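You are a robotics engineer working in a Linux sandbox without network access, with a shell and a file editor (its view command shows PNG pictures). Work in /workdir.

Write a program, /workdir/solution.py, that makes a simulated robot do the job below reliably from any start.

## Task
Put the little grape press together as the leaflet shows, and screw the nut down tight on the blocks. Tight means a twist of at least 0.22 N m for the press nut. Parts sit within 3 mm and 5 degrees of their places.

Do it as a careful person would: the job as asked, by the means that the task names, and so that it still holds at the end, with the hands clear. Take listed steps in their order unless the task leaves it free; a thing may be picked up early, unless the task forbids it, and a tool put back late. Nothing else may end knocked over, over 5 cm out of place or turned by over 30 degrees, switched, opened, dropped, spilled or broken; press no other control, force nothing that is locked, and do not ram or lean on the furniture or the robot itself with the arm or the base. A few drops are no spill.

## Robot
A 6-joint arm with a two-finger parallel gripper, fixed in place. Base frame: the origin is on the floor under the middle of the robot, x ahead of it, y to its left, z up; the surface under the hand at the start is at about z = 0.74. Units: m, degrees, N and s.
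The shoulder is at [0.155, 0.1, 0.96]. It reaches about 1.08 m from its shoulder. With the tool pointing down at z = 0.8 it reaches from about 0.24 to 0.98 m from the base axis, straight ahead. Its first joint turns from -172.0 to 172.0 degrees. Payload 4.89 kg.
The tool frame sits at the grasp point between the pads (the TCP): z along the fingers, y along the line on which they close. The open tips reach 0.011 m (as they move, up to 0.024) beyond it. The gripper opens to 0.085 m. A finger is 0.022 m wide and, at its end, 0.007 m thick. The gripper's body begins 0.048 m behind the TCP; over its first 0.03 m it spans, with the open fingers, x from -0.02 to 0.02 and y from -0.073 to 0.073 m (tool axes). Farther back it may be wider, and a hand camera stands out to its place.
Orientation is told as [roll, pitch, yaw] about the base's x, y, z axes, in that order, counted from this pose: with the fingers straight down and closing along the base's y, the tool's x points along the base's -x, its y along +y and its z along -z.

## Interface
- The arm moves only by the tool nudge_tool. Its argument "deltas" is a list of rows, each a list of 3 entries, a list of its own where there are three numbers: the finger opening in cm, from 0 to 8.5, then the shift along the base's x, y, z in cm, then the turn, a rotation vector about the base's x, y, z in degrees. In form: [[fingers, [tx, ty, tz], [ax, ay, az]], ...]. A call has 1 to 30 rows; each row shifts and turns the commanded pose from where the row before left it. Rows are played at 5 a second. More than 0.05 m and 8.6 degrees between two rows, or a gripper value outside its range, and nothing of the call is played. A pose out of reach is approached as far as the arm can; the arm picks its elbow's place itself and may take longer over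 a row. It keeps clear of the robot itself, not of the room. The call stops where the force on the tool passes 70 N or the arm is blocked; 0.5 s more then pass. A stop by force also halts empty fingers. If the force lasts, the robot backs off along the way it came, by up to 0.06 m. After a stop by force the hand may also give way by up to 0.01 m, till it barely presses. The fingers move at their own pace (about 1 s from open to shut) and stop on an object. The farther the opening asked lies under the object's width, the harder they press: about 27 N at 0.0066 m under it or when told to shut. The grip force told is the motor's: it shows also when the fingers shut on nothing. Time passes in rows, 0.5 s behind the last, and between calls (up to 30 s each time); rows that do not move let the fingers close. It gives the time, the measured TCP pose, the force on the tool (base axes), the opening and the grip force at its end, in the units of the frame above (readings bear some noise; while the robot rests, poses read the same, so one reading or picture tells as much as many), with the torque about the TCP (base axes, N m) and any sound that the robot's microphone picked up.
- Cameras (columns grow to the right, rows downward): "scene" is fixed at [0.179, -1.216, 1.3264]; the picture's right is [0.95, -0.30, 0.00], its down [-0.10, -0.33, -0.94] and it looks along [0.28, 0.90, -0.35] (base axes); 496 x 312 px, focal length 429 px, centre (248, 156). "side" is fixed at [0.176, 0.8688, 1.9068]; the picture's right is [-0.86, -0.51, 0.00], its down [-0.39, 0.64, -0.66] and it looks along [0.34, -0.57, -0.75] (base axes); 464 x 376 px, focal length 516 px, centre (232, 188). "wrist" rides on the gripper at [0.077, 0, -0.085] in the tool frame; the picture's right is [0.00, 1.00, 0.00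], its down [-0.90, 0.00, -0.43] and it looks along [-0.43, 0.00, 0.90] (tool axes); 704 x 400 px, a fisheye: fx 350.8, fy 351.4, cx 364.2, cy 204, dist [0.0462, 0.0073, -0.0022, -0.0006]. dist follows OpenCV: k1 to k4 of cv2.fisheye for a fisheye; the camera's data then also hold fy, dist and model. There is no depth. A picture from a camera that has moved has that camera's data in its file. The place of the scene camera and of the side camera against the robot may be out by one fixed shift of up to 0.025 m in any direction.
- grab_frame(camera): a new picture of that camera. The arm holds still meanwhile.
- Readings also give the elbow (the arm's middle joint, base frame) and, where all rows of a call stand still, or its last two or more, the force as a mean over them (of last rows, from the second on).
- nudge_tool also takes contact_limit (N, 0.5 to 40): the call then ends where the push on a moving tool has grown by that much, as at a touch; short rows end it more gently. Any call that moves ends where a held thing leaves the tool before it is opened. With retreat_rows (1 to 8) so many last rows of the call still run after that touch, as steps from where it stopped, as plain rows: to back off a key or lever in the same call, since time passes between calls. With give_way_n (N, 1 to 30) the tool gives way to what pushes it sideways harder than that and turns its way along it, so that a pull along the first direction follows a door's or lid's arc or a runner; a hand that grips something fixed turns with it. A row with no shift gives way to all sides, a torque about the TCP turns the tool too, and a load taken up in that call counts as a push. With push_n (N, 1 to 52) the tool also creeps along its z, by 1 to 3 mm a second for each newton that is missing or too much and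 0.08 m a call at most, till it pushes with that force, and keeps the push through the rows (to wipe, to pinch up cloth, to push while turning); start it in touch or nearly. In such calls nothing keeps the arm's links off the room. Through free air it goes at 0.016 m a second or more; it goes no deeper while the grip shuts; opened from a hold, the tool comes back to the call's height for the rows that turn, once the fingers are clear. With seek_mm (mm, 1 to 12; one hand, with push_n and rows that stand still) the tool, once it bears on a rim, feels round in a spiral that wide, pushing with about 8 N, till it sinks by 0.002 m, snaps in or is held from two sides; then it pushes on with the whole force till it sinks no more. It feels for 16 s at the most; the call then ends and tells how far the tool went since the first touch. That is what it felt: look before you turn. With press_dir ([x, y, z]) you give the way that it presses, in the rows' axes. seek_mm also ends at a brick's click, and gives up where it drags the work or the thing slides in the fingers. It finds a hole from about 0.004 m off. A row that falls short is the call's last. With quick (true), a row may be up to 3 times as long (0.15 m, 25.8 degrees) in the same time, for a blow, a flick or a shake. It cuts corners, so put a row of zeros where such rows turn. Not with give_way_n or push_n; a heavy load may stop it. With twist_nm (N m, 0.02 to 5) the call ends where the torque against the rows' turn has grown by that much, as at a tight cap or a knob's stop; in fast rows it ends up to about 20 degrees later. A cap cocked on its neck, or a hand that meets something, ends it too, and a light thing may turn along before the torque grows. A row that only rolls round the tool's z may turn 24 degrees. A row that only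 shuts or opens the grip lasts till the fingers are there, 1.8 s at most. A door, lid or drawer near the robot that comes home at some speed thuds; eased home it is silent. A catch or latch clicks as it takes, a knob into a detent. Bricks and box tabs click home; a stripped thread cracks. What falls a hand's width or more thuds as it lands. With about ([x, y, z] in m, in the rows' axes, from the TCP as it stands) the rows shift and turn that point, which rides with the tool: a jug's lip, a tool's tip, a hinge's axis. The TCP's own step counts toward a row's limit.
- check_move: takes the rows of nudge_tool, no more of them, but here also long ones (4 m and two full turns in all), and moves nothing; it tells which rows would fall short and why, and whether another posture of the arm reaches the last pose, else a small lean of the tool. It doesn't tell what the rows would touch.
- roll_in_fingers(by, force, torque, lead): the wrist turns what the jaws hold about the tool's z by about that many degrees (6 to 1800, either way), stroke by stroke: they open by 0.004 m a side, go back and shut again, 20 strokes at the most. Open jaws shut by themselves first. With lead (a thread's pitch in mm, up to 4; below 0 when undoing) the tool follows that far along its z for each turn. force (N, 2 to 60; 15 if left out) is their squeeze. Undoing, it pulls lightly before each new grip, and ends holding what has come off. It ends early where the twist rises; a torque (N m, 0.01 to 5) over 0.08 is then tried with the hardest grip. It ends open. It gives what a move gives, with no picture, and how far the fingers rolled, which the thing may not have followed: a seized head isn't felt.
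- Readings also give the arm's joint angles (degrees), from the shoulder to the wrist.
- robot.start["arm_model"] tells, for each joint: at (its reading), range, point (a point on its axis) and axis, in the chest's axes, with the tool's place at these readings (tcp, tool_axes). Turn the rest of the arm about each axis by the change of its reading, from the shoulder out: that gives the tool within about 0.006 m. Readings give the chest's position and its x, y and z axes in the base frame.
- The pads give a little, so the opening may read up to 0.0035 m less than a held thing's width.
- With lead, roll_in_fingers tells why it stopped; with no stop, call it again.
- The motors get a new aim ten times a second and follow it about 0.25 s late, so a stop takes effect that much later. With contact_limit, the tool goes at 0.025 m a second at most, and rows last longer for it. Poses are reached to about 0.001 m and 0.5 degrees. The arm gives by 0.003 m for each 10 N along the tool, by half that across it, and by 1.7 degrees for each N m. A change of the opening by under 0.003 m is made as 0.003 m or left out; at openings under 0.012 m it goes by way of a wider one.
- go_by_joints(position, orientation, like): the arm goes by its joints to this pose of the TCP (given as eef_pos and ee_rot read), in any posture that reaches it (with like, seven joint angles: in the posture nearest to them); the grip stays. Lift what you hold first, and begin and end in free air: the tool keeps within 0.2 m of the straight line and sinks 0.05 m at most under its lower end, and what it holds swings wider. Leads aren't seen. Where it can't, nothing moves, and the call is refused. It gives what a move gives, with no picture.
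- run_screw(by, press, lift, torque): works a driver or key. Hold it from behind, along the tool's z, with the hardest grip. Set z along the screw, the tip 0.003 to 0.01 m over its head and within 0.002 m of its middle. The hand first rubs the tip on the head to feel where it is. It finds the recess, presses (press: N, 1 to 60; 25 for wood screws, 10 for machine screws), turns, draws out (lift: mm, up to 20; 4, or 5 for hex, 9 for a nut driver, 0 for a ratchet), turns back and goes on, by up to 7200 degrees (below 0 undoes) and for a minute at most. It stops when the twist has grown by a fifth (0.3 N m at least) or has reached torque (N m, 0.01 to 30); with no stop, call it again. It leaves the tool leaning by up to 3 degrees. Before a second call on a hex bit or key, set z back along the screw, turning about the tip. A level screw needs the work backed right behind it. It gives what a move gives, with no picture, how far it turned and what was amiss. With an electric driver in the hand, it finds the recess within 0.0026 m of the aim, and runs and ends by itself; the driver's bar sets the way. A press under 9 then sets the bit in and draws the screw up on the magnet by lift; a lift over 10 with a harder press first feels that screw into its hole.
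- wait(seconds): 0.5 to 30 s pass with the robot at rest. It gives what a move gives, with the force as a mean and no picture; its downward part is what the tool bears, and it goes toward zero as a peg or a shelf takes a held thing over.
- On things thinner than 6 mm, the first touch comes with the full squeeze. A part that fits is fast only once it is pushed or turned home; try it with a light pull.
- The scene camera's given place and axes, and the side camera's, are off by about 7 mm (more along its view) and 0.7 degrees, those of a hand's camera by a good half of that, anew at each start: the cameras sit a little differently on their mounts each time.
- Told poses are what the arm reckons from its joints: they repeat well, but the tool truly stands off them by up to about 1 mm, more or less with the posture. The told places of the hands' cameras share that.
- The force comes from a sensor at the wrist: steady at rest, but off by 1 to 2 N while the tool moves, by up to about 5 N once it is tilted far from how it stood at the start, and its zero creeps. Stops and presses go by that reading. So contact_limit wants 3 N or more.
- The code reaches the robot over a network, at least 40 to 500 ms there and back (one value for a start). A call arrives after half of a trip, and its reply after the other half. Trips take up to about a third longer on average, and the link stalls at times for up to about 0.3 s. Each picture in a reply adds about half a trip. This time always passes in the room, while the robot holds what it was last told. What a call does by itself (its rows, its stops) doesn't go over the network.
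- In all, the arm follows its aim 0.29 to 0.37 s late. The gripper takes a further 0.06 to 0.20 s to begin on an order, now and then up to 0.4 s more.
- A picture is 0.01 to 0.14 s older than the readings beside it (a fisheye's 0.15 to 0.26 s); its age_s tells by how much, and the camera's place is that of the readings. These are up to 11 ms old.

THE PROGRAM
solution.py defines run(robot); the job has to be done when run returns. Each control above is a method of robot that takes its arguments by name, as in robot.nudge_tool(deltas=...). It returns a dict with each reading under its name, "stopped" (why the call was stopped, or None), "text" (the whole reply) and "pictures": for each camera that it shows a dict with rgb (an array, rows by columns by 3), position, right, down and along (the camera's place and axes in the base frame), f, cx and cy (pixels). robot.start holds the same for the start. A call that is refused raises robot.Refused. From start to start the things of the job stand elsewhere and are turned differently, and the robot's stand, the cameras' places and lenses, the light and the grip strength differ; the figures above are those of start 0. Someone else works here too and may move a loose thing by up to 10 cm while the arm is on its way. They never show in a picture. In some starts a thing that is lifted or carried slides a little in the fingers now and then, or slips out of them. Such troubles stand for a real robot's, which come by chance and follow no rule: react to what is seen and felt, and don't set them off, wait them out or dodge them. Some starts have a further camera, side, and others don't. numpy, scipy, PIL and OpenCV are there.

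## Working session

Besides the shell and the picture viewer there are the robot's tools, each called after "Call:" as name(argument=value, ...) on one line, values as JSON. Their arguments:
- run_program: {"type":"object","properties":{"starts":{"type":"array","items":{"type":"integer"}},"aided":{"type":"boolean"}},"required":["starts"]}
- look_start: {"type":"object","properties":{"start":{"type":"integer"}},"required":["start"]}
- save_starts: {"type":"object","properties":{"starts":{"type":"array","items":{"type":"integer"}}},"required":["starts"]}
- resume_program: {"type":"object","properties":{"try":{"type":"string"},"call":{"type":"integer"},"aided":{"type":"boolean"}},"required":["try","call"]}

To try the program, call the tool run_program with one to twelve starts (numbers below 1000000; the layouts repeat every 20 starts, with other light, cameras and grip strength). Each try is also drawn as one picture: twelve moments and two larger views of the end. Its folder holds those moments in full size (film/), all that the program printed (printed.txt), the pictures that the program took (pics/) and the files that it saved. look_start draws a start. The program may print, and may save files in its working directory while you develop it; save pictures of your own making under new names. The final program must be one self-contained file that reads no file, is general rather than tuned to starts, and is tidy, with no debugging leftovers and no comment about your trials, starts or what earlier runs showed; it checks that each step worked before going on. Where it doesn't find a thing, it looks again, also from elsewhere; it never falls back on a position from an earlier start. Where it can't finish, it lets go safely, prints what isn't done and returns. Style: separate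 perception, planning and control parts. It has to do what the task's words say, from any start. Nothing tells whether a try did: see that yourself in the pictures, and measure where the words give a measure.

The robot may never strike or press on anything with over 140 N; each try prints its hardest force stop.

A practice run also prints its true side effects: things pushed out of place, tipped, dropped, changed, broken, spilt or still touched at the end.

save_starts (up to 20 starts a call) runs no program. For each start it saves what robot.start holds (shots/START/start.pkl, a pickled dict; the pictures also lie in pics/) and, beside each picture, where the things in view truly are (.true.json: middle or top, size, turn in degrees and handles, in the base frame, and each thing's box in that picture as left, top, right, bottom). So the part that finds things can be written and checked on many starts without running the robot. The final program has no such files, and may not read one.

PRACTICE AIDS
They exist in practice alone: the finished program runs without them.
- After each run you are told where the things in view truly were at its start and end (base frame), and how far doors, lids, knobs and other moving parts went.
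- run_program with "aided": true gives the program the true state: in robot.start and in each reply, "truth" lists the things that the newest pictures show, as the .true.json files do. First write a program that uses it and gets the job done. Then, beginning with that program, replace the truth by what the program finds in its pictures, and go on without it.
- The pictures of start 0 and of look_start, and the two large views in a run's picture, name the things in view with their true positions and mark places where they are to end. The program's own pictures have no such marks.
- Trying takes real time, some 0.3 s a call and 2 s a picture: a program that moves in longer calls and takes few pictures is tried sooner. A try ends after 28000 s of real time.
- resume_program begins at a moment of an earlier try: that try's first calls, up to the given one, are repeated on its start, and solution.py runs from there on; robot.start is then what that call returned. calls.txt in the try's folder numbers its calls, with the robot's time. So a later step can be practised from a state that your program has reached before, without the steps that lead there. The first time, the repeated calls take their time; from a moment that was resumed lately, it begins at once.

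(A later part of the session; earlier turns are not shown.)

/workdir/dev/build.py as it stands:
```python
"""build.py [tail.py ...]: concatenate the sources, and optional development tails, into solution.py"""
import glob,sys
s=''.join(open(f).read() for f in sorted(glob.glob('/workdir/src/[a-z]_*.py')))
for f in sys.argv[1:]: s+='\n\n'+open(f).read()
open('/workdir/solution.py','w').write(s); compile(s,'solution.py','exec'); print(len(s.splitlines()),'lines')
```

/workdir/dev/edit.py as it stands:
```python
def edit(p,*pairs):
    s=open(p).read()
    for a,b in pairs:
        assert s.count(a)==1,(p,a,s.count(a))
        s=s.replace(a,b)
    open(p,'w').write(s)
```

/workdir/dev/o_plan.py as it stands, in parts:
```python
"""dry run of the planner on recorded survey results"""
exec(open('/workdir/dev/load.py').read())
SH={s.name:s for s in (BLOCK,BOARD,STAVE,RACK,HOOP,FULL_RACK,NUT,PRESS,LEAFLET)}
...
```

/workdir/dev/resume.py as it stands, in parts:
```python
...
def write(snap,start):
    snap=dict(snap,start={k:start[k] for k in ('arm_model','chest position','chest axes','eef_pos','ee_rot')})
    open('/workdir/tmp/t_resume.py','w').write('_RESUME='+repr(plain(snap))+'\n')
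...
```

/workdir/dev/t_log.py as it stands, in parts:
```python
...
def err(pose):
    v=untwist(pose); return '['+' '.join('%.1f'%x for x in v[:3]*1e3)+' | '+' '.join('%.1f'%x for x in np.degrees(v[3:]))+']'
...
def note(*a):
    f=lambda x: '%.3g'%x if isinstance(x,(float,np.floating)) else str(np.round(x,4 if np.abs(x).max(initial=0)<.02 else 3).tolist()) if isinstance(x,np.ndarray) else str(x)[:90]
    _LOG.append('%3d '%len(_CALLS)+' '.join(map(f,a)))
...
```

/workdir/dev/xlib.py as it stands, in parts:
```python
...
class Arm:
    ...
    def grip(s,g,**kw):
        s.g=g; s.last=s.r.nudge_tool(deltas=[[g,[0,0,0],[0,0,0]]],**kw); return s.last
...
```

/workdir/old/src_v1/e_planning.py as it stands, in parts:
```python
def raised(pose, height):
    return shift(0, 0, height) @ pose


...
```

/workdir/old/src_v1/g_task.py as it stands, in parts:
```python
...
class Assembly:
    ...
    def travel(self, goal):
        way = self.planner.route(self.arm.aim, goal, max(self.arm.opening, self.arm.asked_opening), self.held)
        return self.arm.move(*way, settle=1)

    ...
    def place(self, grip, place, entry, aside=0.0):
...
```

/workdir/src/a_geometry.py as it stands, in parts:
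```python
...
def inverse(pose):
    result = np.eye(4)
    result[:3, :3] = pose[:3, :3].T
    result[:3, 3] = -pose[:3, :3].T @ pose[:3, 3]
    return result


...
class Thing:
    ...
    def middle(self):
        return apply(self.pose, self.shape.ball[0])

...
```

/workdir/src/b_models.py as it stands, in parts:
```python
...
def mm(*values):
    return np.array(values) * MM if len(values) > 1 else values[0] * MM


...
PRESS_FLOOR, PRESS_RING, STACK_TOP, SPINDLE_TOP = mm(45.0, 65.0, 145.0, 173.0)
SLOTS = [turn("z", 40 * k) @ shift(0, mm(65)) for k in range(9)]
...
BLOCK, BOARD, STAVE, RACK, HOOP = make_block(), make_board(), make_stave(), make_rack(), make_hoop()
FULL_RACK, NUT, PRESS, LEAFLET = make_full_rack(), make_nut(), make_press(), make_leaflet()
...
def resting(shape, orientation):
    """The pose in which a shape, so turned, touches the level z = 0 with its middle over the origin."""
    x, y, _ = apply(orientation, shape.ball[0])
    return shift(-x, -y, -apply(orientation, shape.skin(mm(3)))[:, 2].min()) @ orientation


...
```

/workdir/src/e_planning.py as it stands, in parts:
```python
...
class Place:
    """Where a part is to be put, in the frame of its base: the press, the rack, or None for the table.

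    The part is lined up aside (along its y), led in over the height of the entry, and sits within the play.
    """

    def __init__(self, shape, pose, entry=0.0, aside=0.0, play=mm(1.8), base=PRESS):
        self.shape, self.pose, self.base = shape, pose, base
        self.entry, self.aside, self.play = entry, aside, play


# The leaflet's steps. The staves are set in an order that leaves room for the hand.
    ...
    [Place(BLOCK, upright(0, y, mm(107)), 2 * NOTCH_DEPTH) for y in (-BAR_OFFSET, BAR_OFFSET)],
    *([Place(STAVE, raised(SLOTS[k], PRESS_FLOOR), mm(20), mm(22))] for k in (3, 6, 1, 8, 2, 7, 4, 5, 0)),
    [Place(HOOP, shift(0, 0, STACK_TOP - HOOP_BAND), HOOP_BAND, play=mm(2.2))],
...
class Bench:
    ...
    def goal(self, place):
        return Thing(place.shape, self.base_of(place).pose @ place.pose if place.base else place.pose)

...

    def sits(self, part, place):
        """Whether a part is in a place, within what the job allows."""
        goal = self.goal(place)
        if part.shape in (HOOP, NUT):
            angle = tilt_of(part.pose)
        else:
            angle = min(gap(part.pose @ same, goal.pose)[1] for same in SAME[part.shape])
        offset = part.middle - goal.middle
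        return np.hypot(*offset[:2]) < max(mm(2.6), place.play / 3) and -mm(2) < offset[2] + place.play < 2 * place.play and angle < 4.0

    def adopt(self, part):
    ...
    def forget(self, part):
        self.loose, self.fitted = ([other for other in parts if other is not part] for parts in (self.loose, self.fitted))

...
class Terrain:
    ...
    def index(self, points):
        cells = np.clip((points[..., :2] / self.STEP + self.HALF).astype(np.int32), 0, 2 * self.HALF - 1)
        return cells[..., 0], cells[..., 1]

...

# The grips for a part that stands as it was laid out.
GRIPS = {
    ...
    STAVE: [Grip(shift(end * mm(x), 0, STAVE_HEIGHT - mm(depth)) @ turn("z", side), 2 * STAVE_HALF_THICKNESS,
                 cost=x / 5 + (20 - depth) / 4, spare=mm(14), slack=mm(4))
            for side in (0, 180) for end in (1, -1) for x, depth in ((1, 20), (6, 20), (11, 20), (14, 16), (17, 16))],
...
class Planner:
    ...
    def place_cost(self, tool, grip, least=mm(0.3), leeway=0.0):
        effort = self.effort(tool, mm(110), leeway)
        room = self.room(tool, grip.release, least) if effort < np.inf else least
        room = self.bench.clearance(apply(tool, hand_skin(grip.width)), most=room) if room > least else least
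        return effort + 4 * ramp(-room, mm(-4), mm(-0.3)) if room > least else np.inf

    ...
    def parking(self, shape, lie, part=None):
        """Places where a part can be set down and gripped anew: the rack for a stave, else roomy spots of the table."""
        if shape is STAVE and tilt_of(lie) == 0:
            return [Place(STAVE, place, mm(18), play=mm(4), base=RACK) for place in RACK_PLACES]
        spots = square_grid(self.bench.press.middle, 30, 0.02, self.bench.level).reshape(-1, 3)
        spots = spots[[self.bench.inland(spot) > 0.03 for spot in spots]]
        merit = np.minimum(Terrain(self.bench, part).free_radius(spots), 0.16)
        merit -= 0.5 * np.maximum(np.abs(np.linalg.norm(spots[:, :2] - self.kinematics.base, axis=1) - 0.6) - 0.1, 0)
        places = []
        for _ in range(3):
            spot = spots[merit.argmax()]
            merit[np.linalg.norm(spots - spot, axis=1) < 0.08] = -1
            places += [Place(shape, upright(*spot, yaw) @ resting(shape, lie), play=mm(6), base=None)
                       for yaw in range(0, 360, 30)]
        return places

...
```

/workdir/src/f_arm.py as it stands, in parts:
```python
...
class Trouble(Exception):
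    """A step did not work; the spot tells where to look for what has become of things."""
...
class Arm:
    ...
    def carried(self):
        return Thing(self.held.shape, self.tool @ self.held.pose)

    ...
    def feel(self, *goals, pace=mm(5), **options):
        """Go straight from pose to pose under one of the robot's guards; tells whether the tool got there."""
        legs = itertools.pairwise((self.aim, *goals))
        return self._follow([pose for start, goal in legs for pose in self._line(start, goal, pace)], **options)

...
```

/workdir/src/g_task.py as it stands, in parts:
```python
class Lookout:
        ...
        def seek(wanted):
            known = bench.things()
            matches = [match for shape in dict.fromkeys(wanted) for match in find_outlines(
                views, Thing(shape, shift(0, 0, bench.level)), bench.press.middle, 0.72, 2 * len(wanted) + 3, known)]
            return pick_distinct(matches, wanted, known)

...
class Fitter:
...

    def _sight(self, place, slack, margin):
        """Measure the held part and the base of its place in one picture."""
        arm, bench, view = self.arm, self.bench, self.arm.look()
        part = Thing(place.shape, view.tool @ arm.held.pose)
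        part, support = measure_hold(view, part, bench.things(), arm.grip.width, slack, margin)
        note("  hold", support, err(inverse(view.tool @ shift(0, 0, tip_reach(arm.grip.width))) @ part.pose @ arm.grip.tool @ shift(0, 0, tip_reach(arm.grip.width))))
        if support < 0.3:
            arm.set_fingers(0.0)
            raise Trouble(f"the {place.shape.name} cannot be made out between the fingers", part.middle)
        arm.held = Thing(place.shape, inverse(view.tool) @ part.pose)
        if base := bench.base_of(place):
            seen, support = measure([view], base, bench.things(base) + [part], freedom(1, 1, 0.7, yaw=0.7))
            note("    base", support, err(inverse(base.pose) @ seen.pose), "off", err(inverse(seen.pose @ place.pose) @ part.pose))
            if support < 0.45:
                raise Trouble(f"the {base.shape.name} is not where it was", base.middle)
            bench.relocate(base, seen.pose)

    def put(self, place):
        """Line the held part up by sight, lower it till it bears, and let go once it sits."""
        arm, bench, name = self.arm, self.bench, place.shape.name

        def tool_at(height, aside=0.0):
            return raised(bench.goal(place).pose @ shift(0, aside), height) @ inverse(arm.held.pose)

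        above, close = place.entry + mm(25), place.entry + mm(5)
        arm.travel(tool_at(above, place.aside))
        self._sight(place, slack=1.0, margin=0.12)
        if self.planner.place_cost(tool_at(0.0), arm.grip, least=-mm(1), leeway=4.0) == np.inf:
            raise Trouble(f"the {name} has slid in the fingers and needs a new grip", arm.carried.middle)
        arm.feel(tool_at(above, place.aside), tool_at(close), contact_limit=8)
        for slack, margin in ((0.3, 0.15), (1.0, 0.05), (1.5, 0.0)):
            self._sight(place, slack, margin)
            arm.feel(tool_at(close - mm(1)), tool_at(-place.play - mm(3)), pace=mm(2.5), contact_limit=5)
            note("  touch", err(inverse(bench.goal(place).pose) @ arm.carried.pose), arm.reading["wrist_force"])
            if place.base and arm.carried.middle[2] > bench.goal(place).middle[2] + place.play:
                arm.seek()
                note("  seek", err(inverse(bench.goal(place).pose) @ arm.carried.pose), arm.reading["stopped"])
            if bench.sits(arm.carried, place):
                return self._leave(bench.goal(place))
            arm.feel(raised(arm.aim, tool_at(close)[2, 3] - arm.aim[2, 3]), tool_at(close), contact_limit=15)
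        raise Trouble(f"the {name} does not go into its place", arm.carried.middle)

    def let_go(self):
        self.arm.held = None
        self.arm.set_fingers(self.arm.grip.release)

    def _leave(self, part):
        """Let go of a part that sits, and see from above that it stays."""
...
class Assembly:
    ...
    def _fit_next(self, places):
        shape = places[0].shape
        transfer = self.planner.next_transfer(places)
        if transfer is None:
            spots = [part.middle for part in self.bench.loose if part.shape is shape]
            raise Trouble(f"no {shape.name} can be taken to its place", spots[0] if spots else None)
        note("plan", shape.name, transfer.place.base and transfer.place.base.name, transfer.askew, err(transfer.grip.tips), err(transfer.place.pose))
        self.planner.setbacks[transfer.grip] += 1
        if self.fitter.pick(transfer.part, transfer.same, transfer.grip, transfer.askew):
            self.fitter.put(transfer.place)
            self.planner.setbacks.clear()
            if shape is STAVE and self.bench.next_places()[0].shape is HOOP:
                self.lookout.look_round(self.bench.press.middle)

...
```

View /workdir/tmp/v.png

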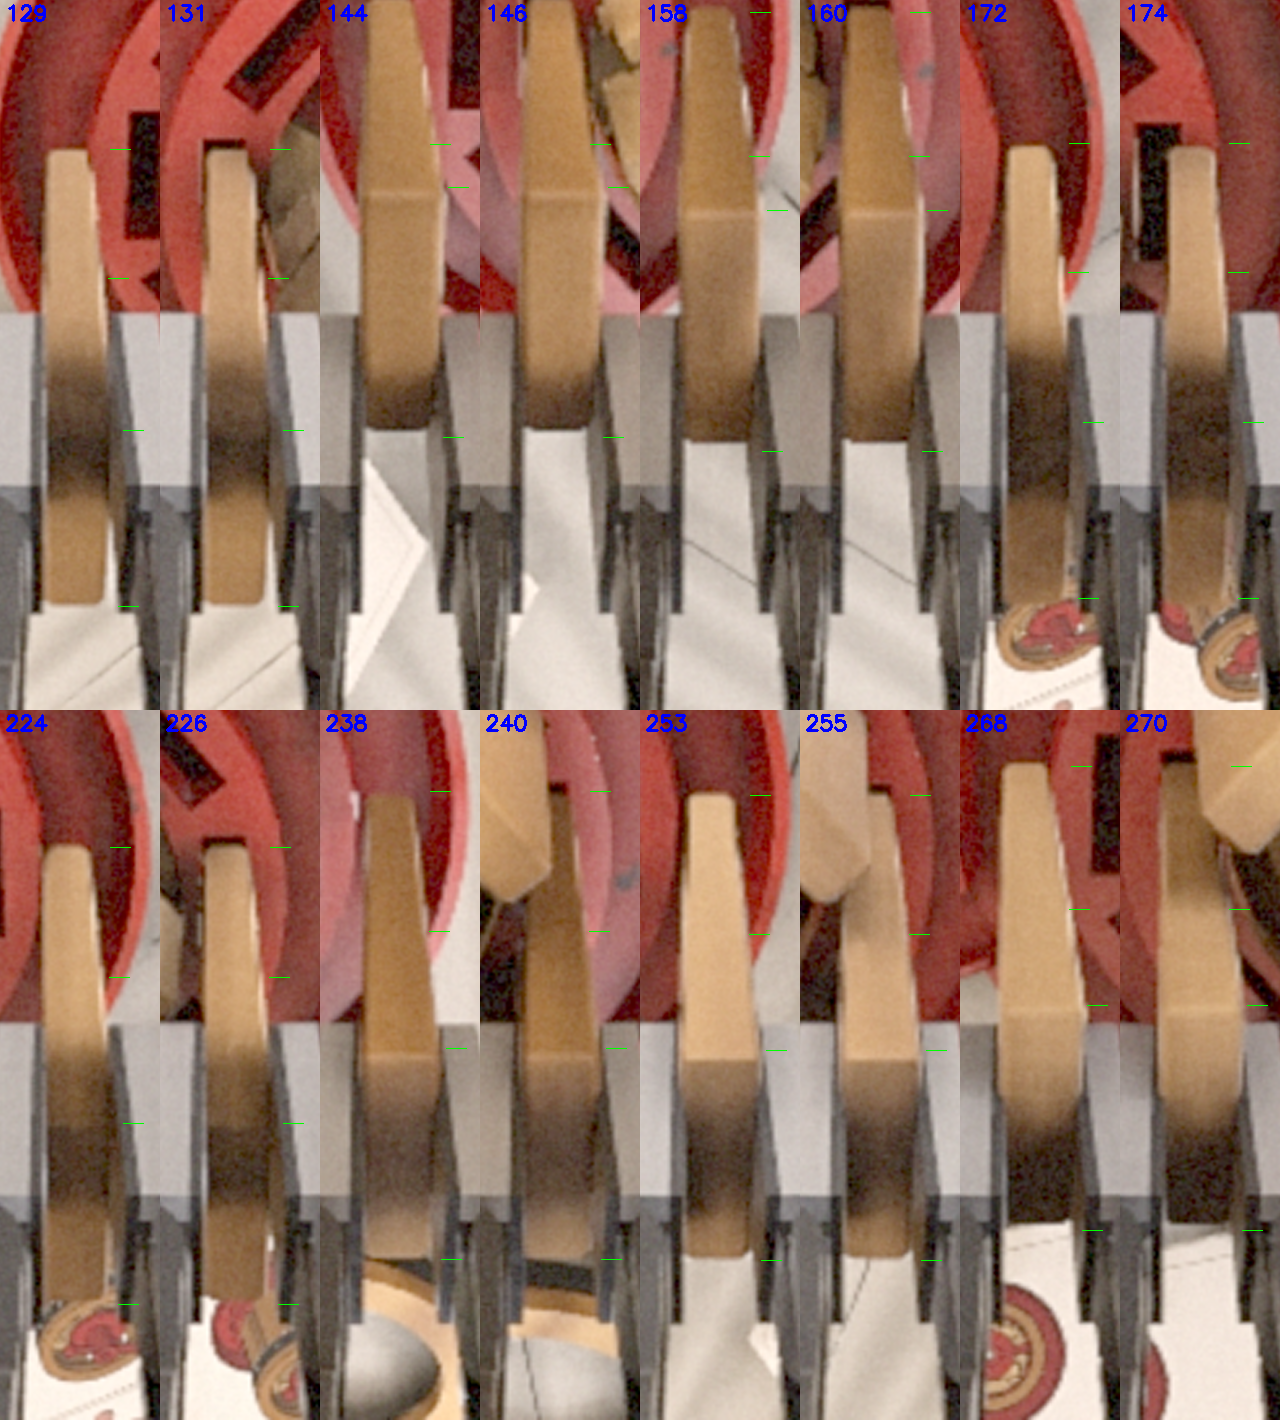

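```bash
cd /workdir && cat > tmp/e1.py <<'EOF'
import sys; sys.path.insert(0,'/workdir/dev')
from edit import edit
edit('/workdir/src/e_planning.py',
('''    The part is lined up aside (along its y), led in over the height of the entry, and sits within the play.
    """

    def __init__(self, shape, pose, entry=0.0, aside=0.0, play=mm(1.8), base=PRESS):
        self.shape, self.pose, self.base = shape, pose, base
        self.entry, self.aside, self.play = entry, aside, play
''','''    The part is lined up aside (along its y), led in over the height of the entry, and sits within the play.
    If it bears higher than that by less than the doubt, it is in all the same, and has slid in the fingers.
    """

    def __init__(self, shape, pose, entry=0.0, aside=0.0, play=mm(1.8), doubt=0.0, base=PRESS):
        self.shape, self.pose, self.base = shape, pose, base
        self.entry, self.aside, self.play, self.doubt = entry, aside, play, doubt
'''),
('''    *([Place(STAVE, raised(SLOTS[k], PRESS_FLOOR), mm(20), mm(22))] for k in (3, 6, 1, 8, 2, 7, 4, 5, 0)),''',
 '''    *([Place(STAVE, raised(SLOTS[k], PRESS_FLOOR), mm(20), mm(22), doubt=mm(9))] for k in (3, 6, 1, 8, 2, 7, 4, 5, 0)),'''),
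('''    def sits(self, part, place):''','''    def sits(self, part, place, doubt=0.0):'''),
('''        offset = part.middle - goal.middle
        return np.hypot(*offset[:2]) < max(mm(2.6), place.play / 3) and -mm(2) < offset[2] + place.play < 2 * place.play and angle < 4.0
''','''        x, y, z = part.middle - goal.middle
        near = np.hypot(x, y) < max(mm(2.6), place.play / 3) + doubt / 3
        return near and angle < 4.0 and -place.play - mm(2) < z < place.play + doubt
'''),
('''                 cost=x / 5 + (20 - depth) / 4, spare=mm(14), slack=mm(4))''',
 '''                 cost=x / 5 + (20 - depth) / 4 + x / 6 * ((side == 0) != (end > 0)), spare=mm(14), slack=mm(4))'''),
('''# The grips for a part that stands as it was laid out.''','''# The grips for a part that stands as it was laid out. Those that turn its bulk to the camera cost less.'''),
('''Place(STAVE, place, mm(18), play=mm(4), base=RACK)''','''Place(STAVE, place, mm(18), play=mm(4), doubt=mm(9), base=RACK)'''),
('''@ resting(shape, lie), play=mm(6), base=None)''','''@ resting(shape, lie), mm(5), play=mm(6), doubt=mm(6), base=None)'''),
)
s=open('/workdir/src/g_task.py').read()
a=s.index('        above, close = place.entry + mm(25)'); b=s.index('    def let_go(self)')
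s=s[:a]+'''        above, close = place.entry + mm(25), place.entry + mm(5)
        arm.travel(tool_at(above, place.aside))
        for slack in (1.0, 2.0):
            self._sight(place, slack)
            if self.planner.place_cost(tool_at(0.0), arm.grip, least=-mm(1), leeway=4.0) == np.inf:
                raise Trouble(f"the {name} has slid in the fingers and needs a new grip", arm.carried.middle)
            if arm.feel(tool_at(above, place.aside), tool_at(close), contact_limit=8):
                self._sight(place, 0.3)
                arm.feel(tool_at(close - mm(1)), tool_at(-place.play - mm(3)), pace=mm(2.5), contact_limit=5)
                note("  touch", err(inverse(bench.goal(place).pose) @ arm.carried.pose), arm.reading["wrist_force"])
                if place.base and arm.carried.middle[2] > bench.goal(place).middle[2] + place.play:
                    arm.seek()
                    note("  seek", err(inverse(bench.goal(place).pose) @ arm.carried.pose), arm.reading["stopped"])
                if bench.sits(arm.carried, place, place.doubt):
                    return self._leave(bench.goal(place))
            out = max(tool_at(close)[2, 3] - arm.aim[2, 3], 0.0) + mm(5)
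            arm.feel(raised(arm.aim, out), tool_at(above, place.aside), contact_limit=15)
        raise Trouble(f"the {name} does not go into its place", arm.carried.middle)

'''+s[b:]
open('/workdir/src/g_task.py','w').write(s)
edit('/workdir/src/g_task.py',
('def _sight(self, place, slack, margin):','def _sight(self, place, slack):'),
('arm.grip.width, slack, margin)','arm.grip.width, slack)'),
('''            spots = [part.middle for part in self.bench.loose if part.shape is shape]
            raise Trouble(f"no {shape.name} can be taken to its place", spots[0] if spots else None)
''','''            parts = [part for part in self.bench.loose if part.shape is shape]
            for part in parts[:2]:
                self.bench.forget(part)
            raise Trouble(f"no {shape.name} can be taken to its place", parts[0].middle if parts else None)
'''))
EOF
python3 tmp/e1.py; python3 dev/build.py dev/t_log.py; time python3 dev/o_plan.py 0 1 | cut -c1-150 | tail -40
```

```text
2179 lines
0
  half board press 0 [-20.0 28.0 24.0 | -23.5 -0.0 178.5] r0.33 lean 15 15 True [57, 77, 90, 148, 188, 189, 189] 0.9 0.1
  half board press 0 [20.0 28.0 24.0 | 0.0 15.0 0.0] r0.63 lean 15 15 True [45, 55, 53, 58, 88, 191, 189] 1.0 0.1
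  block press 0 [-20.0 0.0 16.0 | -23.5 -0.0 178.5] r0.73 lean 15 15 True [45, 45, 68, 91, 144, 189, 189] 0.5 0.1
  block press 0 [-20.0 0.0 16.0 | -23.5 -0.0 178.5] r0.58 lean 15 15 True [45, 54, 74, 77, 97, 116, 178] 0.2 0.1
  block press 0 [20.0 0.0 16.0 | 0.0 15.0 0.0] r0.44 lean 15 15 True [45, 46, 46, 66, 110, 178, 189] 0.1 0.1
  block press 0 [-20.0 0.0 16.0 | 0.0 -15.0 0.0] r0.81 lean 15 15 True [45, 46, 46, 46, 75, 110, 189] 0.4 0.1
  stave press 0 [17.0 0.0 84.0 | 0.0 0.0 0.0] r0.55 lean 0 0 True [124, 90, 90, 90, 90, 90] 1.0 0.1
  stave press 0 [-17.0 0.0 84.0 | 0.0 0.0 180.0] r0.51 lean 0 0 True [124, 90, 90, 90, 90, 90, 90] 0.9 0.1
  stave press 0 [17.0 0.0 84.0 | 0.0 0.0 0.0] r0.46 lean 0 0 True [124, 90, 90, 90, 90, 90, 90] 0.8 0.1
  stave press 0 [-17.0 0.0 84.0 | 0.0 0.0 180.0] r0.57 lean 0 0 True [45, 45, 45, 45, 77, 81, 81] 0.9 0.1
  stave press 0 [-1.0 0.0 80.0 | 0.0 0.0 180.0] r0.53 lean 0 0 True [92, 124, 106, 90, 90, 90, 90] 0.3 0.1
  stave press 0 [1.0 0.0 80.0 | 0.0 0.0 0.0] r0.49 lean 0 0 True [45, 45, 45, 45, 45, 45, 77] 0.3 0.1
  stave press 0 [-6.0 0.0 80.0 | 0.0 0.0 180.0] r0.59 lean 0 0 True [45, 45, 45, 45, 77, 141] 0.3 0.1
  stave press 0 [1.0 0.0 80.0 | 0.0 0.0 180.0] r0.56 lean 0 0 True [45, 45, 45, 45, 45, 77, 137] 0.5 0.1
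  stave press 0 [1.0 0.0 80.0 | 0.0 0.0 0.0] r0.52 lean 0 0 True [45, 45, 45, 45, 45, 77, 81] 0.2 0.1
  hoop press 0 [0.0 70.3 17.0 | 0.0 0.0 0.0] r0.75 lean 0 0 True [45, 45, 85, 151, 161, 189, 170] 6.3 0.1
  nut press 0 [0.0 0.0 13.0 | 0.0 0.0 0.0] r0.72 lean 0 0 True [45, 58, 146, 172, 189, 189, 194] 0.2 0.1
True
1
True
real	0m34.872s
user	0m35.538s
sys	0m0.039s
```

Call:
run_program(starts=[3,0,1,6], aided=true)

```text
start 3: the program ran to its end; ended at 1586 s after 670 calls; force stops 0; side effects: none; picture: runs/019_start3/film.png
truly, at the start (base frame, m): grape press middle [0.729, 0.006, 0.827], turned 4.0 degrees; half board middle [0.526, -0.214, 0.758], turned -173.0 degrees; half board middle [0.5, -0.43, 0.758], turned -35.0 degrees; notched block middle [0.457, -0.023, 0.759], turned 106.0 degrees; notched block middle [0.485, -0.319, 0.759], turned 18.0 degrees; notched block middle [0.817, -0.26, 0.759], turned -125.0 degrees; notched block middle [0.625, -0.396, 0.759], turned -74.0 degrees; oak stave middle [0.462, 0.286, 0.798], turned -93.0 degrees; oak stave middle [0.46, 0.234, 0.798], turned -93.0 degrees; oak stave middle [0.457, 0.182, 0.798], turned -93.0 degrees; oak stave middle [0.507, 0.284, 0.798], turned -93.0 degrees; oak stave middle [0.505, 0.232, 0.798], turned -93.0 degrees; oak stave middle [0.502, 0.18, 0.798], turned -93.0 degrees; oak stave middle [0.552, 0.281, 0.798], turned -93.0 degrees; oak stave middle [0.549, 0.229, 0.798], turned -93.0 degrees; oak stave middle [0.547, 0.177, 0.798], turned -93.0 degrees
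truly, at the end (base frame, m): grape press middle [0.729, 0.006, 0.827], turned 3.0 degrees; half board middle [0.731, -0.012, 0.803], turned -177.0 degrees; half board middle [0.727, 0.051, 0.803], turned 4.0 degrees; notched block middle [0.701, 0.018, 0.834], turned 93.0 degrees; notched block middle [0.728, 0.048, 0.866], turned 3.0 degrees; notched block middle [0.757, 0.021, 0.834], turned -87.0 degrees; notched block middle [0.731, -0.008, 0.866], turned 3.0 degrees; oak stave middle [0.725, 0.084, 0.835], turned -177.0 degrees; oak stave middle [0.71, -0.042, 0.835], turned 163.0 degrees; oak stave middle [0.664, 0.027, 0.835], turned -97.0 degrees; oak stave middle [0.754, -0.04, 0.835], turned -157.0 degrees; oak stave middle [0.767, 0.072, 0.835], turned 143.0 degrees; oak stave middle [0.787, -0.01, 0.835], turned -117.0 degrees; oak stave middle [0.792, 0.035, 0.835], turned -77.0 degrees; oak stave middle [0.683, 0.067, 0.835], turned -136.0 degrees; oak stave middle [0.675, -0.017, 0.835], turned 123.0 degrees
Trouble: the arm did not get where it was sent.
Trouble: the arm did not get where it was sent.
Trouble: the arm did not get where it was sent.
Trouble: the arm did not get where it was sent.
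Trouble: the arm did not get where it was sent.
Trouble: the arm did not get where it was sent.
Trouble: the arm did not get where it was sent.
Trouble: the arm did not get where it was sent.
Trouble: the arm did not get where it was sent.
Trouble: the arm did not get where it was sent.
Trouble: the arm did not get where it was sent.
Trouble: the arm did not get where it was sent.
Trouble: the arm did not get where it was sent.
Trouble: the arm did not get where it was sent.
Not done: the nut is not screwed tight.

start 0: the program ran to its end; ended at 2091 s after 697 calls; force stops 0; side effects: none; picture: runs/019_start0/film.png
truly, at the start (base frame, m): grape press middle [0.575, 0.011, 0.827], turned 4.0 degrees; half board middle [0.386, 0.067, 0.758], turned 128.0 degrees; half board middle [0.583, -0.351, 0.758], turned -131.0 degrees; notched block middle [0.593, -0.215, 0.759], turned 111.0 degrees; notched block middle [0.431, -0.241, 0.759], turned 130.0 degrees; notched block middle [0.787, -0.06, 0.759], turned 78.0 degrees; notched block middle [0.793, -0.345, 0.759], turned 130.0 degrees; oak stave middle [0.479, 0.317, 0.798], turned -93.0 degrees; oak stave middle [0.476, 0.265, 0.798], turned -93.0 degrees; oak stave middle [0.473, 0.213, 0.798], turned -93.0 degrees; oak stave middle [0.524, 0.314, 0.798], turned -93.0 degrees; oak stave middle [0.521, 0.262, 0.798], turned -93.0 degrees; oak stave middle [0.518, 0.21, 0.798], turned -93.0 degrees; oak stave middle [0.568, 0.312, 0.798], turned -93.0 degrees; oak stave middle [0.566, 0.26, 0.798], turned -93.0 degrees; oak stave middle [0.563, 0.208, 0.798], turned -93.0 degrees
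truly, at the end (base frame, m): grape press middle [0.575, 0.011, 0.827], turned 4.0 degrees; half board middle [0.577, -0.007, 0.803], turned -176.0 degrees; half board middle [0.574, 0.055, 0.803], turned 3.0 degrees; notched block middle [0.603, 0.025, 0.834], turned 92.0 degrees; notched block middle [0.574, 0.052, 0.866], turned -178.0 degrees; notched block middle [0.547, 0.022, 0.834], turned 92.0 degrees; notched block middle [0.575, -0.004, 0.866], turned -178.0 degrees; oak stave middle [0.57, 0.089, 0.835], turned -176.0 degrees; oak stave middle [0.637, 0.039, 0.835], turned -76.0 degrees; oak stave middle [0.529, 0.071, 0.835], turned -136.0 degrees; oak stave middle [0.601, -0.036, 0.835], turned -156.0 degrees; oak stave middle [0.51, 0.03, 0.835], turned -96.0 degrees; oak stave middle [0.632, -0.005, 0.835], turned -116.0 degrees; oak stave middle [0.556, -0.038, 0.835], turned 164.0 degrees; oak stave middle [0.612, 0.076, 0.835], turned -36.0 degrees; oak stave middle [0.521, -0.013, 0.835], turned 124.0 degrees
Trouble: the half board is not where it was.
Trouble: the stave is not where it was.
Trouble: the arm did not get where it was sent.
Trouble: the arm did not get where it was sent.
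Trouble: the arm did not get where it was sent.
Trouble: the arm did not get where it was sent.
Trouble: the arm did not get where it was sent.
Trouble: the arm did not get where it was sent.
Trouble: the arm did not get where it was sent.
Trouble: the arm did not get where it was sent.
Trouble: the arm did not get where it was sent.
Trouble: the arm did not get where it was sent.
Trouble: the arm did not get where it was sent.
Trouble: the arm did not get where it was sent.
Trouble: the arm did not get where it was sent.
Trouble: the arm did not get where it was sent.
Not done: the nut is not screwed tight.

start 1: the program ran to its end; ended at 2169 s after 829 calls; force stops 0; side effects: none; picture: runs/019_start1/film.png
truly, at the start (base frame, m): grape press middle [0.485, 0.05, 0.827], turned 179.0 degrees; half board middle [0.723, -0.038, 0.758], turned -1.0 degrees; half board middle [0.484, -0.162, 0.758], turned -95.0 degrees; notched block middle [0.467, -0.29, 0.759], turned 76.0 degrees; notched block middle [0.74, 0.035, 0.759], turned -17.0 degrees; notched block middle [0.692, -0.349, 0.759], turned 152.0 degrees; notched block middle [0.602, -0.427, 0.759], turned -155.0 degrees; oak stave middle [0.43, 0.341, 0.798], turned -80.0 degrees; oak stave middle [0.439, 0.29, 0.798], turned -80.0 degrees; oak stave middle [0.448, 0.239, 0.798], turned -80.0 degrees; oak stave middle [0.474, 0.349, 0.798], turned -80.0 degrees; oak stave middle [0.483, 0.298, 0.798], turned -80.0 degrees; oak stave middle [0.492, 0.247, 0.798], turned -80.0 degrees; oak stave middle [0.519, 0.357, 0.798], turned -80.0 degrees; oak stave middle [0.528, 0.306, 0.798], turned -80.0 degrees; oak stave middle [0.537, 0.255, 0.798], turned -80.0 degrees
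truly, at the end (base frame, m): grape press middle [0.485, 0.05, 0.827], turned 179.0 degrees; half board middle [0.484, 0.006, 0.803], turned 179.0 degrees; half board middle [0.487, 0.068, 0.803], turned -1.0 degrees; notched block middle [0.514, 0.036, 0.834], turned 87.0 degrees; notched block middle [0.457, 0.038, 0.834], turned -93.0 degrees; notched block middle [0.487, 0.066, 0.866], turned 178.0 degrees; notched block middle [0.483, 0.009, 0.866], turned 177.0 degrees; oak stave middle [0.508, 0.098, 0.835], turned -21.0 degrees; oak stave middle [0.442, -0.012, 0.835], turned -41.0 degrees; oak stave middle [0.541, 0.069, 0.835], turned -61.0 degrees; oak stave middle [0.463, 0.099, 0.835], turned -161.0 degrees; oak stave middle [0.548, 0.025, 0.835], turned -101.0 degrees; oak stave middle [0.429, 0.07, 0.835], turned -120.0 degrees; oak stave middle [0.484, -0.028, 0.835], turned 179.0 degrees; oak stave middle [0.42, 0.026, 0.835], turned -81.0 degrees; oak stave middle [0.526, -0.014, 0.835], turned -141.0 degrees
Trouble: the stave is not where it was.
Trouble: the stave is not where it was.
Trouble: the stave is not where it was.
Trouble: the stave is not where it was.
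Trouble: the stave is not where it was.
Trouble: the stave is not where it was.
Trouble: the stave is not where it was.
Trouble: the stave is not where it was.
Trouble: the stave is not where it was.
Trouble: the stave is not where it was.
Trouble: the stave is not where it was.
Trouble: the stave is not where it was.
Trouble: the arm did not get where it was sent.
Trouble: the arm did not get where it was sent.
Trouble: the arm did not get where it was sent.
Trouble: the arm did not get where it was sent.
Trouble: the arm did not get where it was sent.
Trouble: the arm did not get where it was sent.
Trouble: the arm did not get where it was sent.
Trouble: the arm did not get where it was sent.
Trouble: the arm did not get where it was sent.
Trouble: the arm did not get where it was sent.
Trouble: the arm did not get where it was sent.
Trouble: the arm did not get where it was sent.
Trouble: the arm did not get where it was sent.
Trouble: the arm did not get where it was sent.
Not done: the nut is not screwed tight.

start 6: the program ran to its end; ended at 1930 s after 693 calls; force stops 0; side effects: none; picture: runs/019_start6/film.png
truly, at the start (base frame, m): grape press middle [0.801, -0.075, 0.827], turned 94.0 degrees; half board middle [0.598, -0.085, 0.758], turned -35.0 degrees; half board middle [0.732, -0.294, 0.758], turned 16.0 degrees; notched block middle [0.583, -0.429, 0.759], turned -85.0 degrees; notched block middle [0.574, -0.316, 0.759], turned 117.0 degrees; notched block middle [0.679, -0.428, 0.759], turned -88.0 degrees; notched block middle [0.859, -0.273, 0.759], turned 36.0 degrees; oak stave middle [0.635, 0.246, 0.798], turned -90.0 degrees; oak stave middle [0.635, 0.194, 0.798], turned -90.0 degrees; oak stave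 middle [0.635, 0.142, 0.798], turned -90.0 degrees; oak stave middle [0.68, 0.246, 0.798], turned -90.0 degrees; oak stave middle [0.68, 0.194, 0.798], turned -90.0 degrees; oak stave middle [0.68, 0.142, 0.798], turned -90.0 degrees; oak stave middle [0.725, 0.245, 0.798], turned -90.0 degrees; oak stave middle [0.725, 0.193, 0.798], turned -90.0 degrees; oak stave middle [0.725, 0.142, 0.798], turned -90.0 degrees
truly, at the end (base frame, m): grape press middle [0.801, -0.075, 0.827], turned 93.0 degrees; half board middle [0.819, -0.074, 0.803], turned -87.0 degrees; half board middle [0.757, -0.076, 0.803], turned 93.0 degrees; notched block middle [0.816, -0.074, 0.866], turned -87.0 degrees; notched block middle [0.789, -0.104, 0.834], turned -178.0 degrees; notched block middle [0.76, -0.076, 0.866], turned -88.0 degrees; notched block middle [0.787, -0.047, 0.834], turned -177.0 degrees; oak stave middle [0.723, -0.078, 0.835], turned -87.0 degrees; oak stave middle [0.774, -0.012, 0.835], turned -167.0 degrees; oak stave middle [0.74, -0.119, 0.835], turned 133.0 degrees; oak stave middle [0.848, -0.051, 0.835], turned -67.0 degrees; oak stave middle [0.78, -0.14, 0.835], turned 173.0 degrees; oak stave middle [0.817, -0.018, 0.835], turned 153.0 degrees; oak stave middle [0.85, -0.094, 0.835], turned -107.0 degrees; oak stave middle [0.736, -0.036, 0.835], turned -127.0 degrees; oak stave middle [0.822, -0.13, 0.835], turned -147.0 degrees
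Trouble: the stave is not where it was.
Trouble: the stave is not where it was.
Trouble: the stave is not where it was.
Trouble: the arm did not get where it was sent.
Trouble: the arm did not get where it was sent.
Trouble: the arm did not get where it was sent.
Trouble: the arm did not get where it was sent.
Trouble: the arm did not get where it was sent.
Trouble: the fingers met something on their way to the nut.
Trouble: the fingers met something on their way to the nut.
Trouble: the fingers met something on their way to the nut.
Trouble: the fingers met something on their way to the nut.
Trouble: the arm did not get where it was sent.
Trouble: the arm did not get where it was sent.
Trouble: the arm did not get where it was sent.
Trouble: the arm did not get where it was sent.
Trouble: the arm did not get where it was sent.
Not done: the nut is not screwed tight.
```

```bash
cd /workdir && for s in 3 6; do echo == $s; grep -v confidence runs/019_start$s/log.txt | cut -c1-200 | sed -n '/plan hoop/,$p' | grep -v 'check' | head -42; done
```

```text
== 3
270 plan hoop press 0 [0.0 70.3 17.0 | 0.0 0.0 0.0] [0.0 0.0 129.5 | 0.0 0.0 0.0]
272   confirm hoop 0.849 [-1.0 0.5 -0.1 | 0.0 0.0 0.0]
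274   confirm hoop 0.799 [0.2 -0.3 0.5 | 0.0 0.0 0.0]
275   shut 0.0157 33.2 [-0.2 0.0 -0.6 | -0.2 0.0 0.0]
278   hold 0.816 [-0.2 0.6 -1.0 | -0.3 -0.1 -0.0]
278     base 0.974 [0.1 0.0 -0.6 | 0.0 0.0 0.1] off [0.4 0.4 40.7 | 0.1 -0.0 -0.2]
280   hold 0.832 [-0.2 0.6 -1.0 | -0.3 -0.1 -0.0]
280     base 0.954 [-0.1 -0.3 -0.1 | 0.0 0.0 -0.0] off [0.0 0.5 19.8 | 0.2 -0.0 -0.2]
281   touch [-0.1 -0.4 1.1 | 0.1 -0.1 -0.1] [-0.1, 0.4, -1.7]
284   left 0.833 [0.2 -0.2 -0.0 | 0.0 0.0 0.0]
284 plan nut press 0 [0.0 0.0 13.0 | 0.0 0.0 180.0] [0.0 0.0 152.0 | 0.0 0.0 135.0]
286   confirm nut 0.894 [-0.4 0.9 0.4 | 0.0 0.0 2.1]
288   confirm nut 0.812 [-0.2 0.2 0.1 | 0.0 0.0 0.2]
289   shut 0.0307 33.5 [-0.2 -0.4 0.3 | -0.2 -0.1 -0.2]
292   hold 0.843 [-0.3 -0.0 0.2 | -0.0 -0.3 -0.0]
292     base 0.815 [0.2 0.2 0.3 | 0.0 0.0 0.3] off [0.3 -0.2 45.0 | -0.2 -0.3 -0.3]
294   hold 0.844 [-0.3 -0.0 0.2 | -0.0 -0.3 -0.1]
294     base 0.784 [-0.1 -0.1 0.2 | 0.0 0.0 0.1] off [0.1 -0.3 25.3 | -0.2 -0.3 -0.3]
295   touch [-0.3 0.6 4.0 | 0.1 0.3 0.3] [-0.3, 0.5, -2.8]
298   left 0.838 [-0.4 0.3 2.9 | 0.0 0.0 0.6]
302   nut 0.77 0.865 [-0.0 -0.0 3.5 | 0.0 0.0 0.6] 155
306   thread 0.0307 [-0.4, 0.6, 4.0] [-0.06, 0.01, 0.01] None
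310   nut 0.742 0.872 [0.4 0.1 0.2 | 0.0 0.0 -0.7] 155
313   thread 0.0307 [-2.3, -0.4, 3.4] [-0.09, 0.0, 0.06] None
317   nut 0.736 0.866 [-0.0 0.1 0.0 | 0.0 0.0 0.1] 155
320   thread 0.0307 [0.9, 0.6, 2.9] [-0.11, 0.02, 0.04] None
324   nut 0.857 0.824 [-0.1 0.0 0.1 | 0.0 0.0 -0.1] 154
327   thread 0.0307 [0.0, 0.9, 4.4] [-0.09, 0.03, 0.06] None
331   nut 0.792 0.842 [-0.1 0.1 -0.1 | 0.0 0.0 0.1] 153
334   drive 219 0.0802 [0.0, 0.0] [0.4, 0.5, 0.3] None
339   nut 0.847 0.867 [0.1 0.0 0.2 | 0.0 0.0 0.8] 152
342   drive 211 0.0961 [0.0, 0.01] [0.0, 0.2, 0.3] None
347   nut 0.87 0.808 [-0.0 0.0 -0.1 | 0.0 0.0 -0.4] 151
350   drive 210 -0.0233 [0.0, 0.02] [-1.4, 0.0, 0.4] None
355   nut 0.857 0.838 [0.0 -0.0 0.1 | 0.0 0.0 -1.8] 151
358   drive 208 -0.329 [0.0, 0.04] [-1.1, -0.2, 0.2] None
363   nut 0.892 0.837 [-0.0 0.0 -0.1 | 0.0 0.0 -0.7] 150
366   drive 209 0.0625 [0.0, 0.05] [-1.0, -0.8, 0.0] None
371   nut 0.817 0.83 [0.1 0.0 0.1 | 0.0 0.0 -0.7] 149
374   drive 209 0.17 [0.0, 0.03] [-0.7, -0.5, 0.6] None
379   nut 0.846 0.849 [-0.1 -0.0 0.2 | 0.0 0.0 0.4] 148
382   drive 211 -0.124 [0.0, 0.02] [0.0, 0.2, 0.5] None
== 6
308 plan hoop press 0 [-70.3 0.0 17.0 | -0.0 -0.0 -90.0] [0.0 0.0 129.5 | 0.0 0.0 0.0]
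310   confirm hoop 0.837 [-0.1 0.6 1.1 | 0.0 0.0 0.0]
312   confirm hoop 0.845 [0.1 0.1 0.6 | 0.0 0.0 0.0]
313   shut 0.0175 32.6 [0.3 0.9 -1.0 | -0.2 0.1 0.1]
316   hold 0.759 [0.2 -0.4 -0.7 | -0.2 0.3 0.0]
316     base 0.88 [0.6 0.2 0.2 | 0.0 0.0 0.1] off [-1.1 -1.0 39.5 | 0.2 0.0 -0.3]
318   hold 0.769 [0.2 -0.4 -0.7 | -0.2 0.4 0.1]
318     base 0.867 [-0.4 0.2 0.1 | 0.0 0.0 -0.0] off [-0.2 -0.9 20.1 | 0.2 0.0 -0.3]
319   touch [-0.1 0.2 1.1 | 0.1 -0.1 0.3] [0.1, 0.0, -1.2]
322   left 0.865 [-0.3 -0.3 0.6 | 0.0 0.0 -0.0]
322 plan nut None 0 [-1.6 0.8 14.2 | 20.3 -4.5 153.8] [580.9 -274.1 738.3 | 0.0 0.0 180.0]
324   confirm nut 0.908 [-0.2 0.4 0.4 | 0.0 0.0 -0.7]
326   confirm nut 0.856 [0.0 -0.0 0.3 | 0.0 0.0 0.1]
327   shut 0.0308 31.9 [0.1 -0.3 -0.1 | -0.1 -0.0 -0.3]
330   hold 0.788 [-0.1 -0.0 -0.4 | -0.0 0.1 0.0]
332   hold 0.803 [-0.0 0.0 -0.4 | -0.0 0.1 0.1]
333   touch [-0.2 -0.1 1.0 | -0.1 -0.0 -0.0] [-0.2, 0.1, -1.9]
336   left 0.818 [-0.5 0.2 0.3 | 0.0 0.0 0.1]
336 plan nut press 0 [0.0 0.0 13.0 | 0.0 0.0 180.0] [0.0 0.0 152.0 | 0.0 0.0 90.0]
338   confirm nut 0.85 [-0.6 -0.0 0.2 | 0.0 0.0 0.2]
340   confirm nut 0.8 [-0.2 0.0 0.7 | 0.0 0.0 0.2]
341   shut 0.0308 31.6 [-0.4 0.2 -0.9 | -0.3 0.1 0.1]
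344   hold 0.771 [0.3 -0.0 -0.8 | -0.0 0.3 -0.0]
344     base 0.841 [0.1 -0.3 0.0 | 0.0 0.0 0.1] off [0.5 0.4 45.6 | -0.4 -0.1 -0.4]
346   hold 0.763 [0.2 -0.0 -0.9 | -0.0 0.3 -0.0]
346     base 0.836 [-0.1 -0.1 0.2 | 0.0 0.0 0.1] off [-0.3 0.5 25.8 | -0.1 0.3 0.0]
347   touch [-0.0 0.4 3.8 | -0.0 0.3 0.0] [0.0, 0.9, -1.5]
350   left 0.763 [0.4 0.2 3.0 | 0.0 0.0 -0.7]
353   nut 0.774 0.733 [0.2 0.4 3.2 | 0.0 0.0 -0.7] 155
356   thread 0.0308 [-2.1, -2.6, 3.3] [-0.01, 0.02, 0.04] None
360   nut 0.659 0.753 [0.0 0.1 0.7 | 0.0 0.0 0.9] 155
363   thread 0.0308 [-1.8, -1.9, 4.1] [0.03, 0.01, 0.03] None
367   nut 0.694 0.765 [-0.1 0.1 -0.2 | 0.0 0.0 -0.9] 154
370   thread 0.0308 [-0.6, -0.6, 4.5] [0.12, -0.02, 0.02] None
374   nut 0.716 0.824 [0.0 -0.1 0.2 | 0.0 0.0 -0.3] 154
377   thread 0.0308 [1.2, -2.8, 3.5] [-0.04, 0.05, 0.03] None
381   nut 0.737 0.776 [0.0 0.1 -0.0 | 0.0 0.0 0.3] 153
384   drive 220 0.024 [0.0, 0.01] [-0.9, -1.3, 0.8] None
389   nut 0.749 0.75 [-0.0 -0.0 0.2 | 0.0 0.0 0.1] 152
392   drive 210 0.223 [0.0, 0.01] [-0.5, 0.0, 0.9] None
397   nut 0.749 0.778 [0.2 -0.1 0.0 | 0.0 0.0 -0.5] 151
400   drive 210 0.0155 [0.0, 0.02] [0.0, -0.1, 0.5] None
```

```bash
cd /workdir && for s in 0 1 6; do echo == $s; grep -B2 'not where it was' runs/019_start$s/log.txt | grep -v '^--' | cut -c1-160 | paste - - - | sed 's/  */ /g; s/confidence//; s/TROUBLE the//' | cut -c1-200; done
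```

```text
== 0
 54  half board 0.015 [-0.154]	 54 confirm half board 0 [0.0 0.4 0.0 | 0.0 0.0 -0.5]	 54  half board is not where it was [0.583, -0.35, 0.757]
183  stave 0.481 [0.172]	183 confirm stave 0 [0.5 -1.1 -0.0 | 0.0 0.0 0.2]	183  stave is not where it was [0.565, 0.26, 0.797]
== 1
166  stave 0.517 [0.109]	166 confirm stave 0 [0.6 -0.3 0.2 | 0.0 0.0 0.5]	166  stave is not where it was [0.439, 0.29, 0.798]
181  stave 0.818 [0.17]	181 confirm stave 0 [-0.1 -1.4 2.9 | -0.6 1.1 1.4]	181  stave is not where it was [0.439, 0.291, 0.797]
196  stave 0.7 [0.181]	196 confirm stave 0 [0.3 -0.4 0.4 | -0.3 -0.4 2.4]	196  stave is not where it was [0.439, 0.291, 0.797]
211  stave 0.698 [0.021]	211 confirm stave 0 [-1.7 -0.2 2.8 | 0.4 1.6 -0.8]	211  stave is not where it was [0.439, 0.29, 0.797]
226  stave 0.758 [0.134]	226 confirm stave 0 [0.4 -0.2 -0.3 | -0.0 -0.0 -0.9]	226  stave is not where it was [0.439, 0.291, 0.797]
241  stave 0.643 [0.22]	241 confirm stave 0.0368 [0.3 0.1 0.0 | 0.0 -0.0 2.2]	241  stave is not where it was [0.439, 0.291, 0.797]
284  stave 0.71 [0.025]	284 confirm stave 0 [0.9 0.4 0.0 | 0.0 0.0 -1.4]	284  stave is not where it was [0.528, 0.306, 0.797]
314  stave 0.696 [0.141]	314 confirm stave 0 [0.8 -0.4 0.6 | 0.0 0.0 -1.7]	314  stave is not where it was [0.43, 0.342, 0.796]
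329  stave 0.771 [0.284]	329 confirm stave 0.185 [-0.4 -0.7 0.7 | -0.3 0.2 -0.2]	329  stave is not where it was [0.43, 0.342, 0.797]
344  stave 0.72 [0.314]	344 confirm stave 0.234 [-0.8 0.2 1.8 | 0.5 -0.1 1.0]	344  stave is not where it was [0.43, 0.342, 0.797]
359  stave 0.824 [0.206]	359 confirm stave 0.0139 [-0.5 -0.3 1.4 | -0.0 -0.0 2.4]	359  stave is not where it was [0.43, 0.342, 0.797]
374  stave 0.741 [0.0097]	374 confirm stave 0 [-0.2 -1.7 0.7 | -1.2 0.2 -0.4]	374  stave is not where it was [0.43, 0.342, 0.797]
== 6
168  stave 0.638 [0.428]	168 confirm stave 0.416 [0.0 -1.6 -0.1 | 0.0 0.0 0.4]	168  stave is not where it was [0.724, 0.194, 0.796]
183  stave 0.759 [0.32]	183 confirm stave 0.261 [-0.9 -0.0 2.3 | -0.1 0.5 0.3]	183  stave is not where it was [0.725, 0.195, 0.796]
198  stave 0.797 [0.267]	198 confirm stave 0.153 [-0.6 -0.3 1.0 | -0.2 0.3 -1.1]	198  stave is not where it was [0.725, 0.194, 0.796]
```

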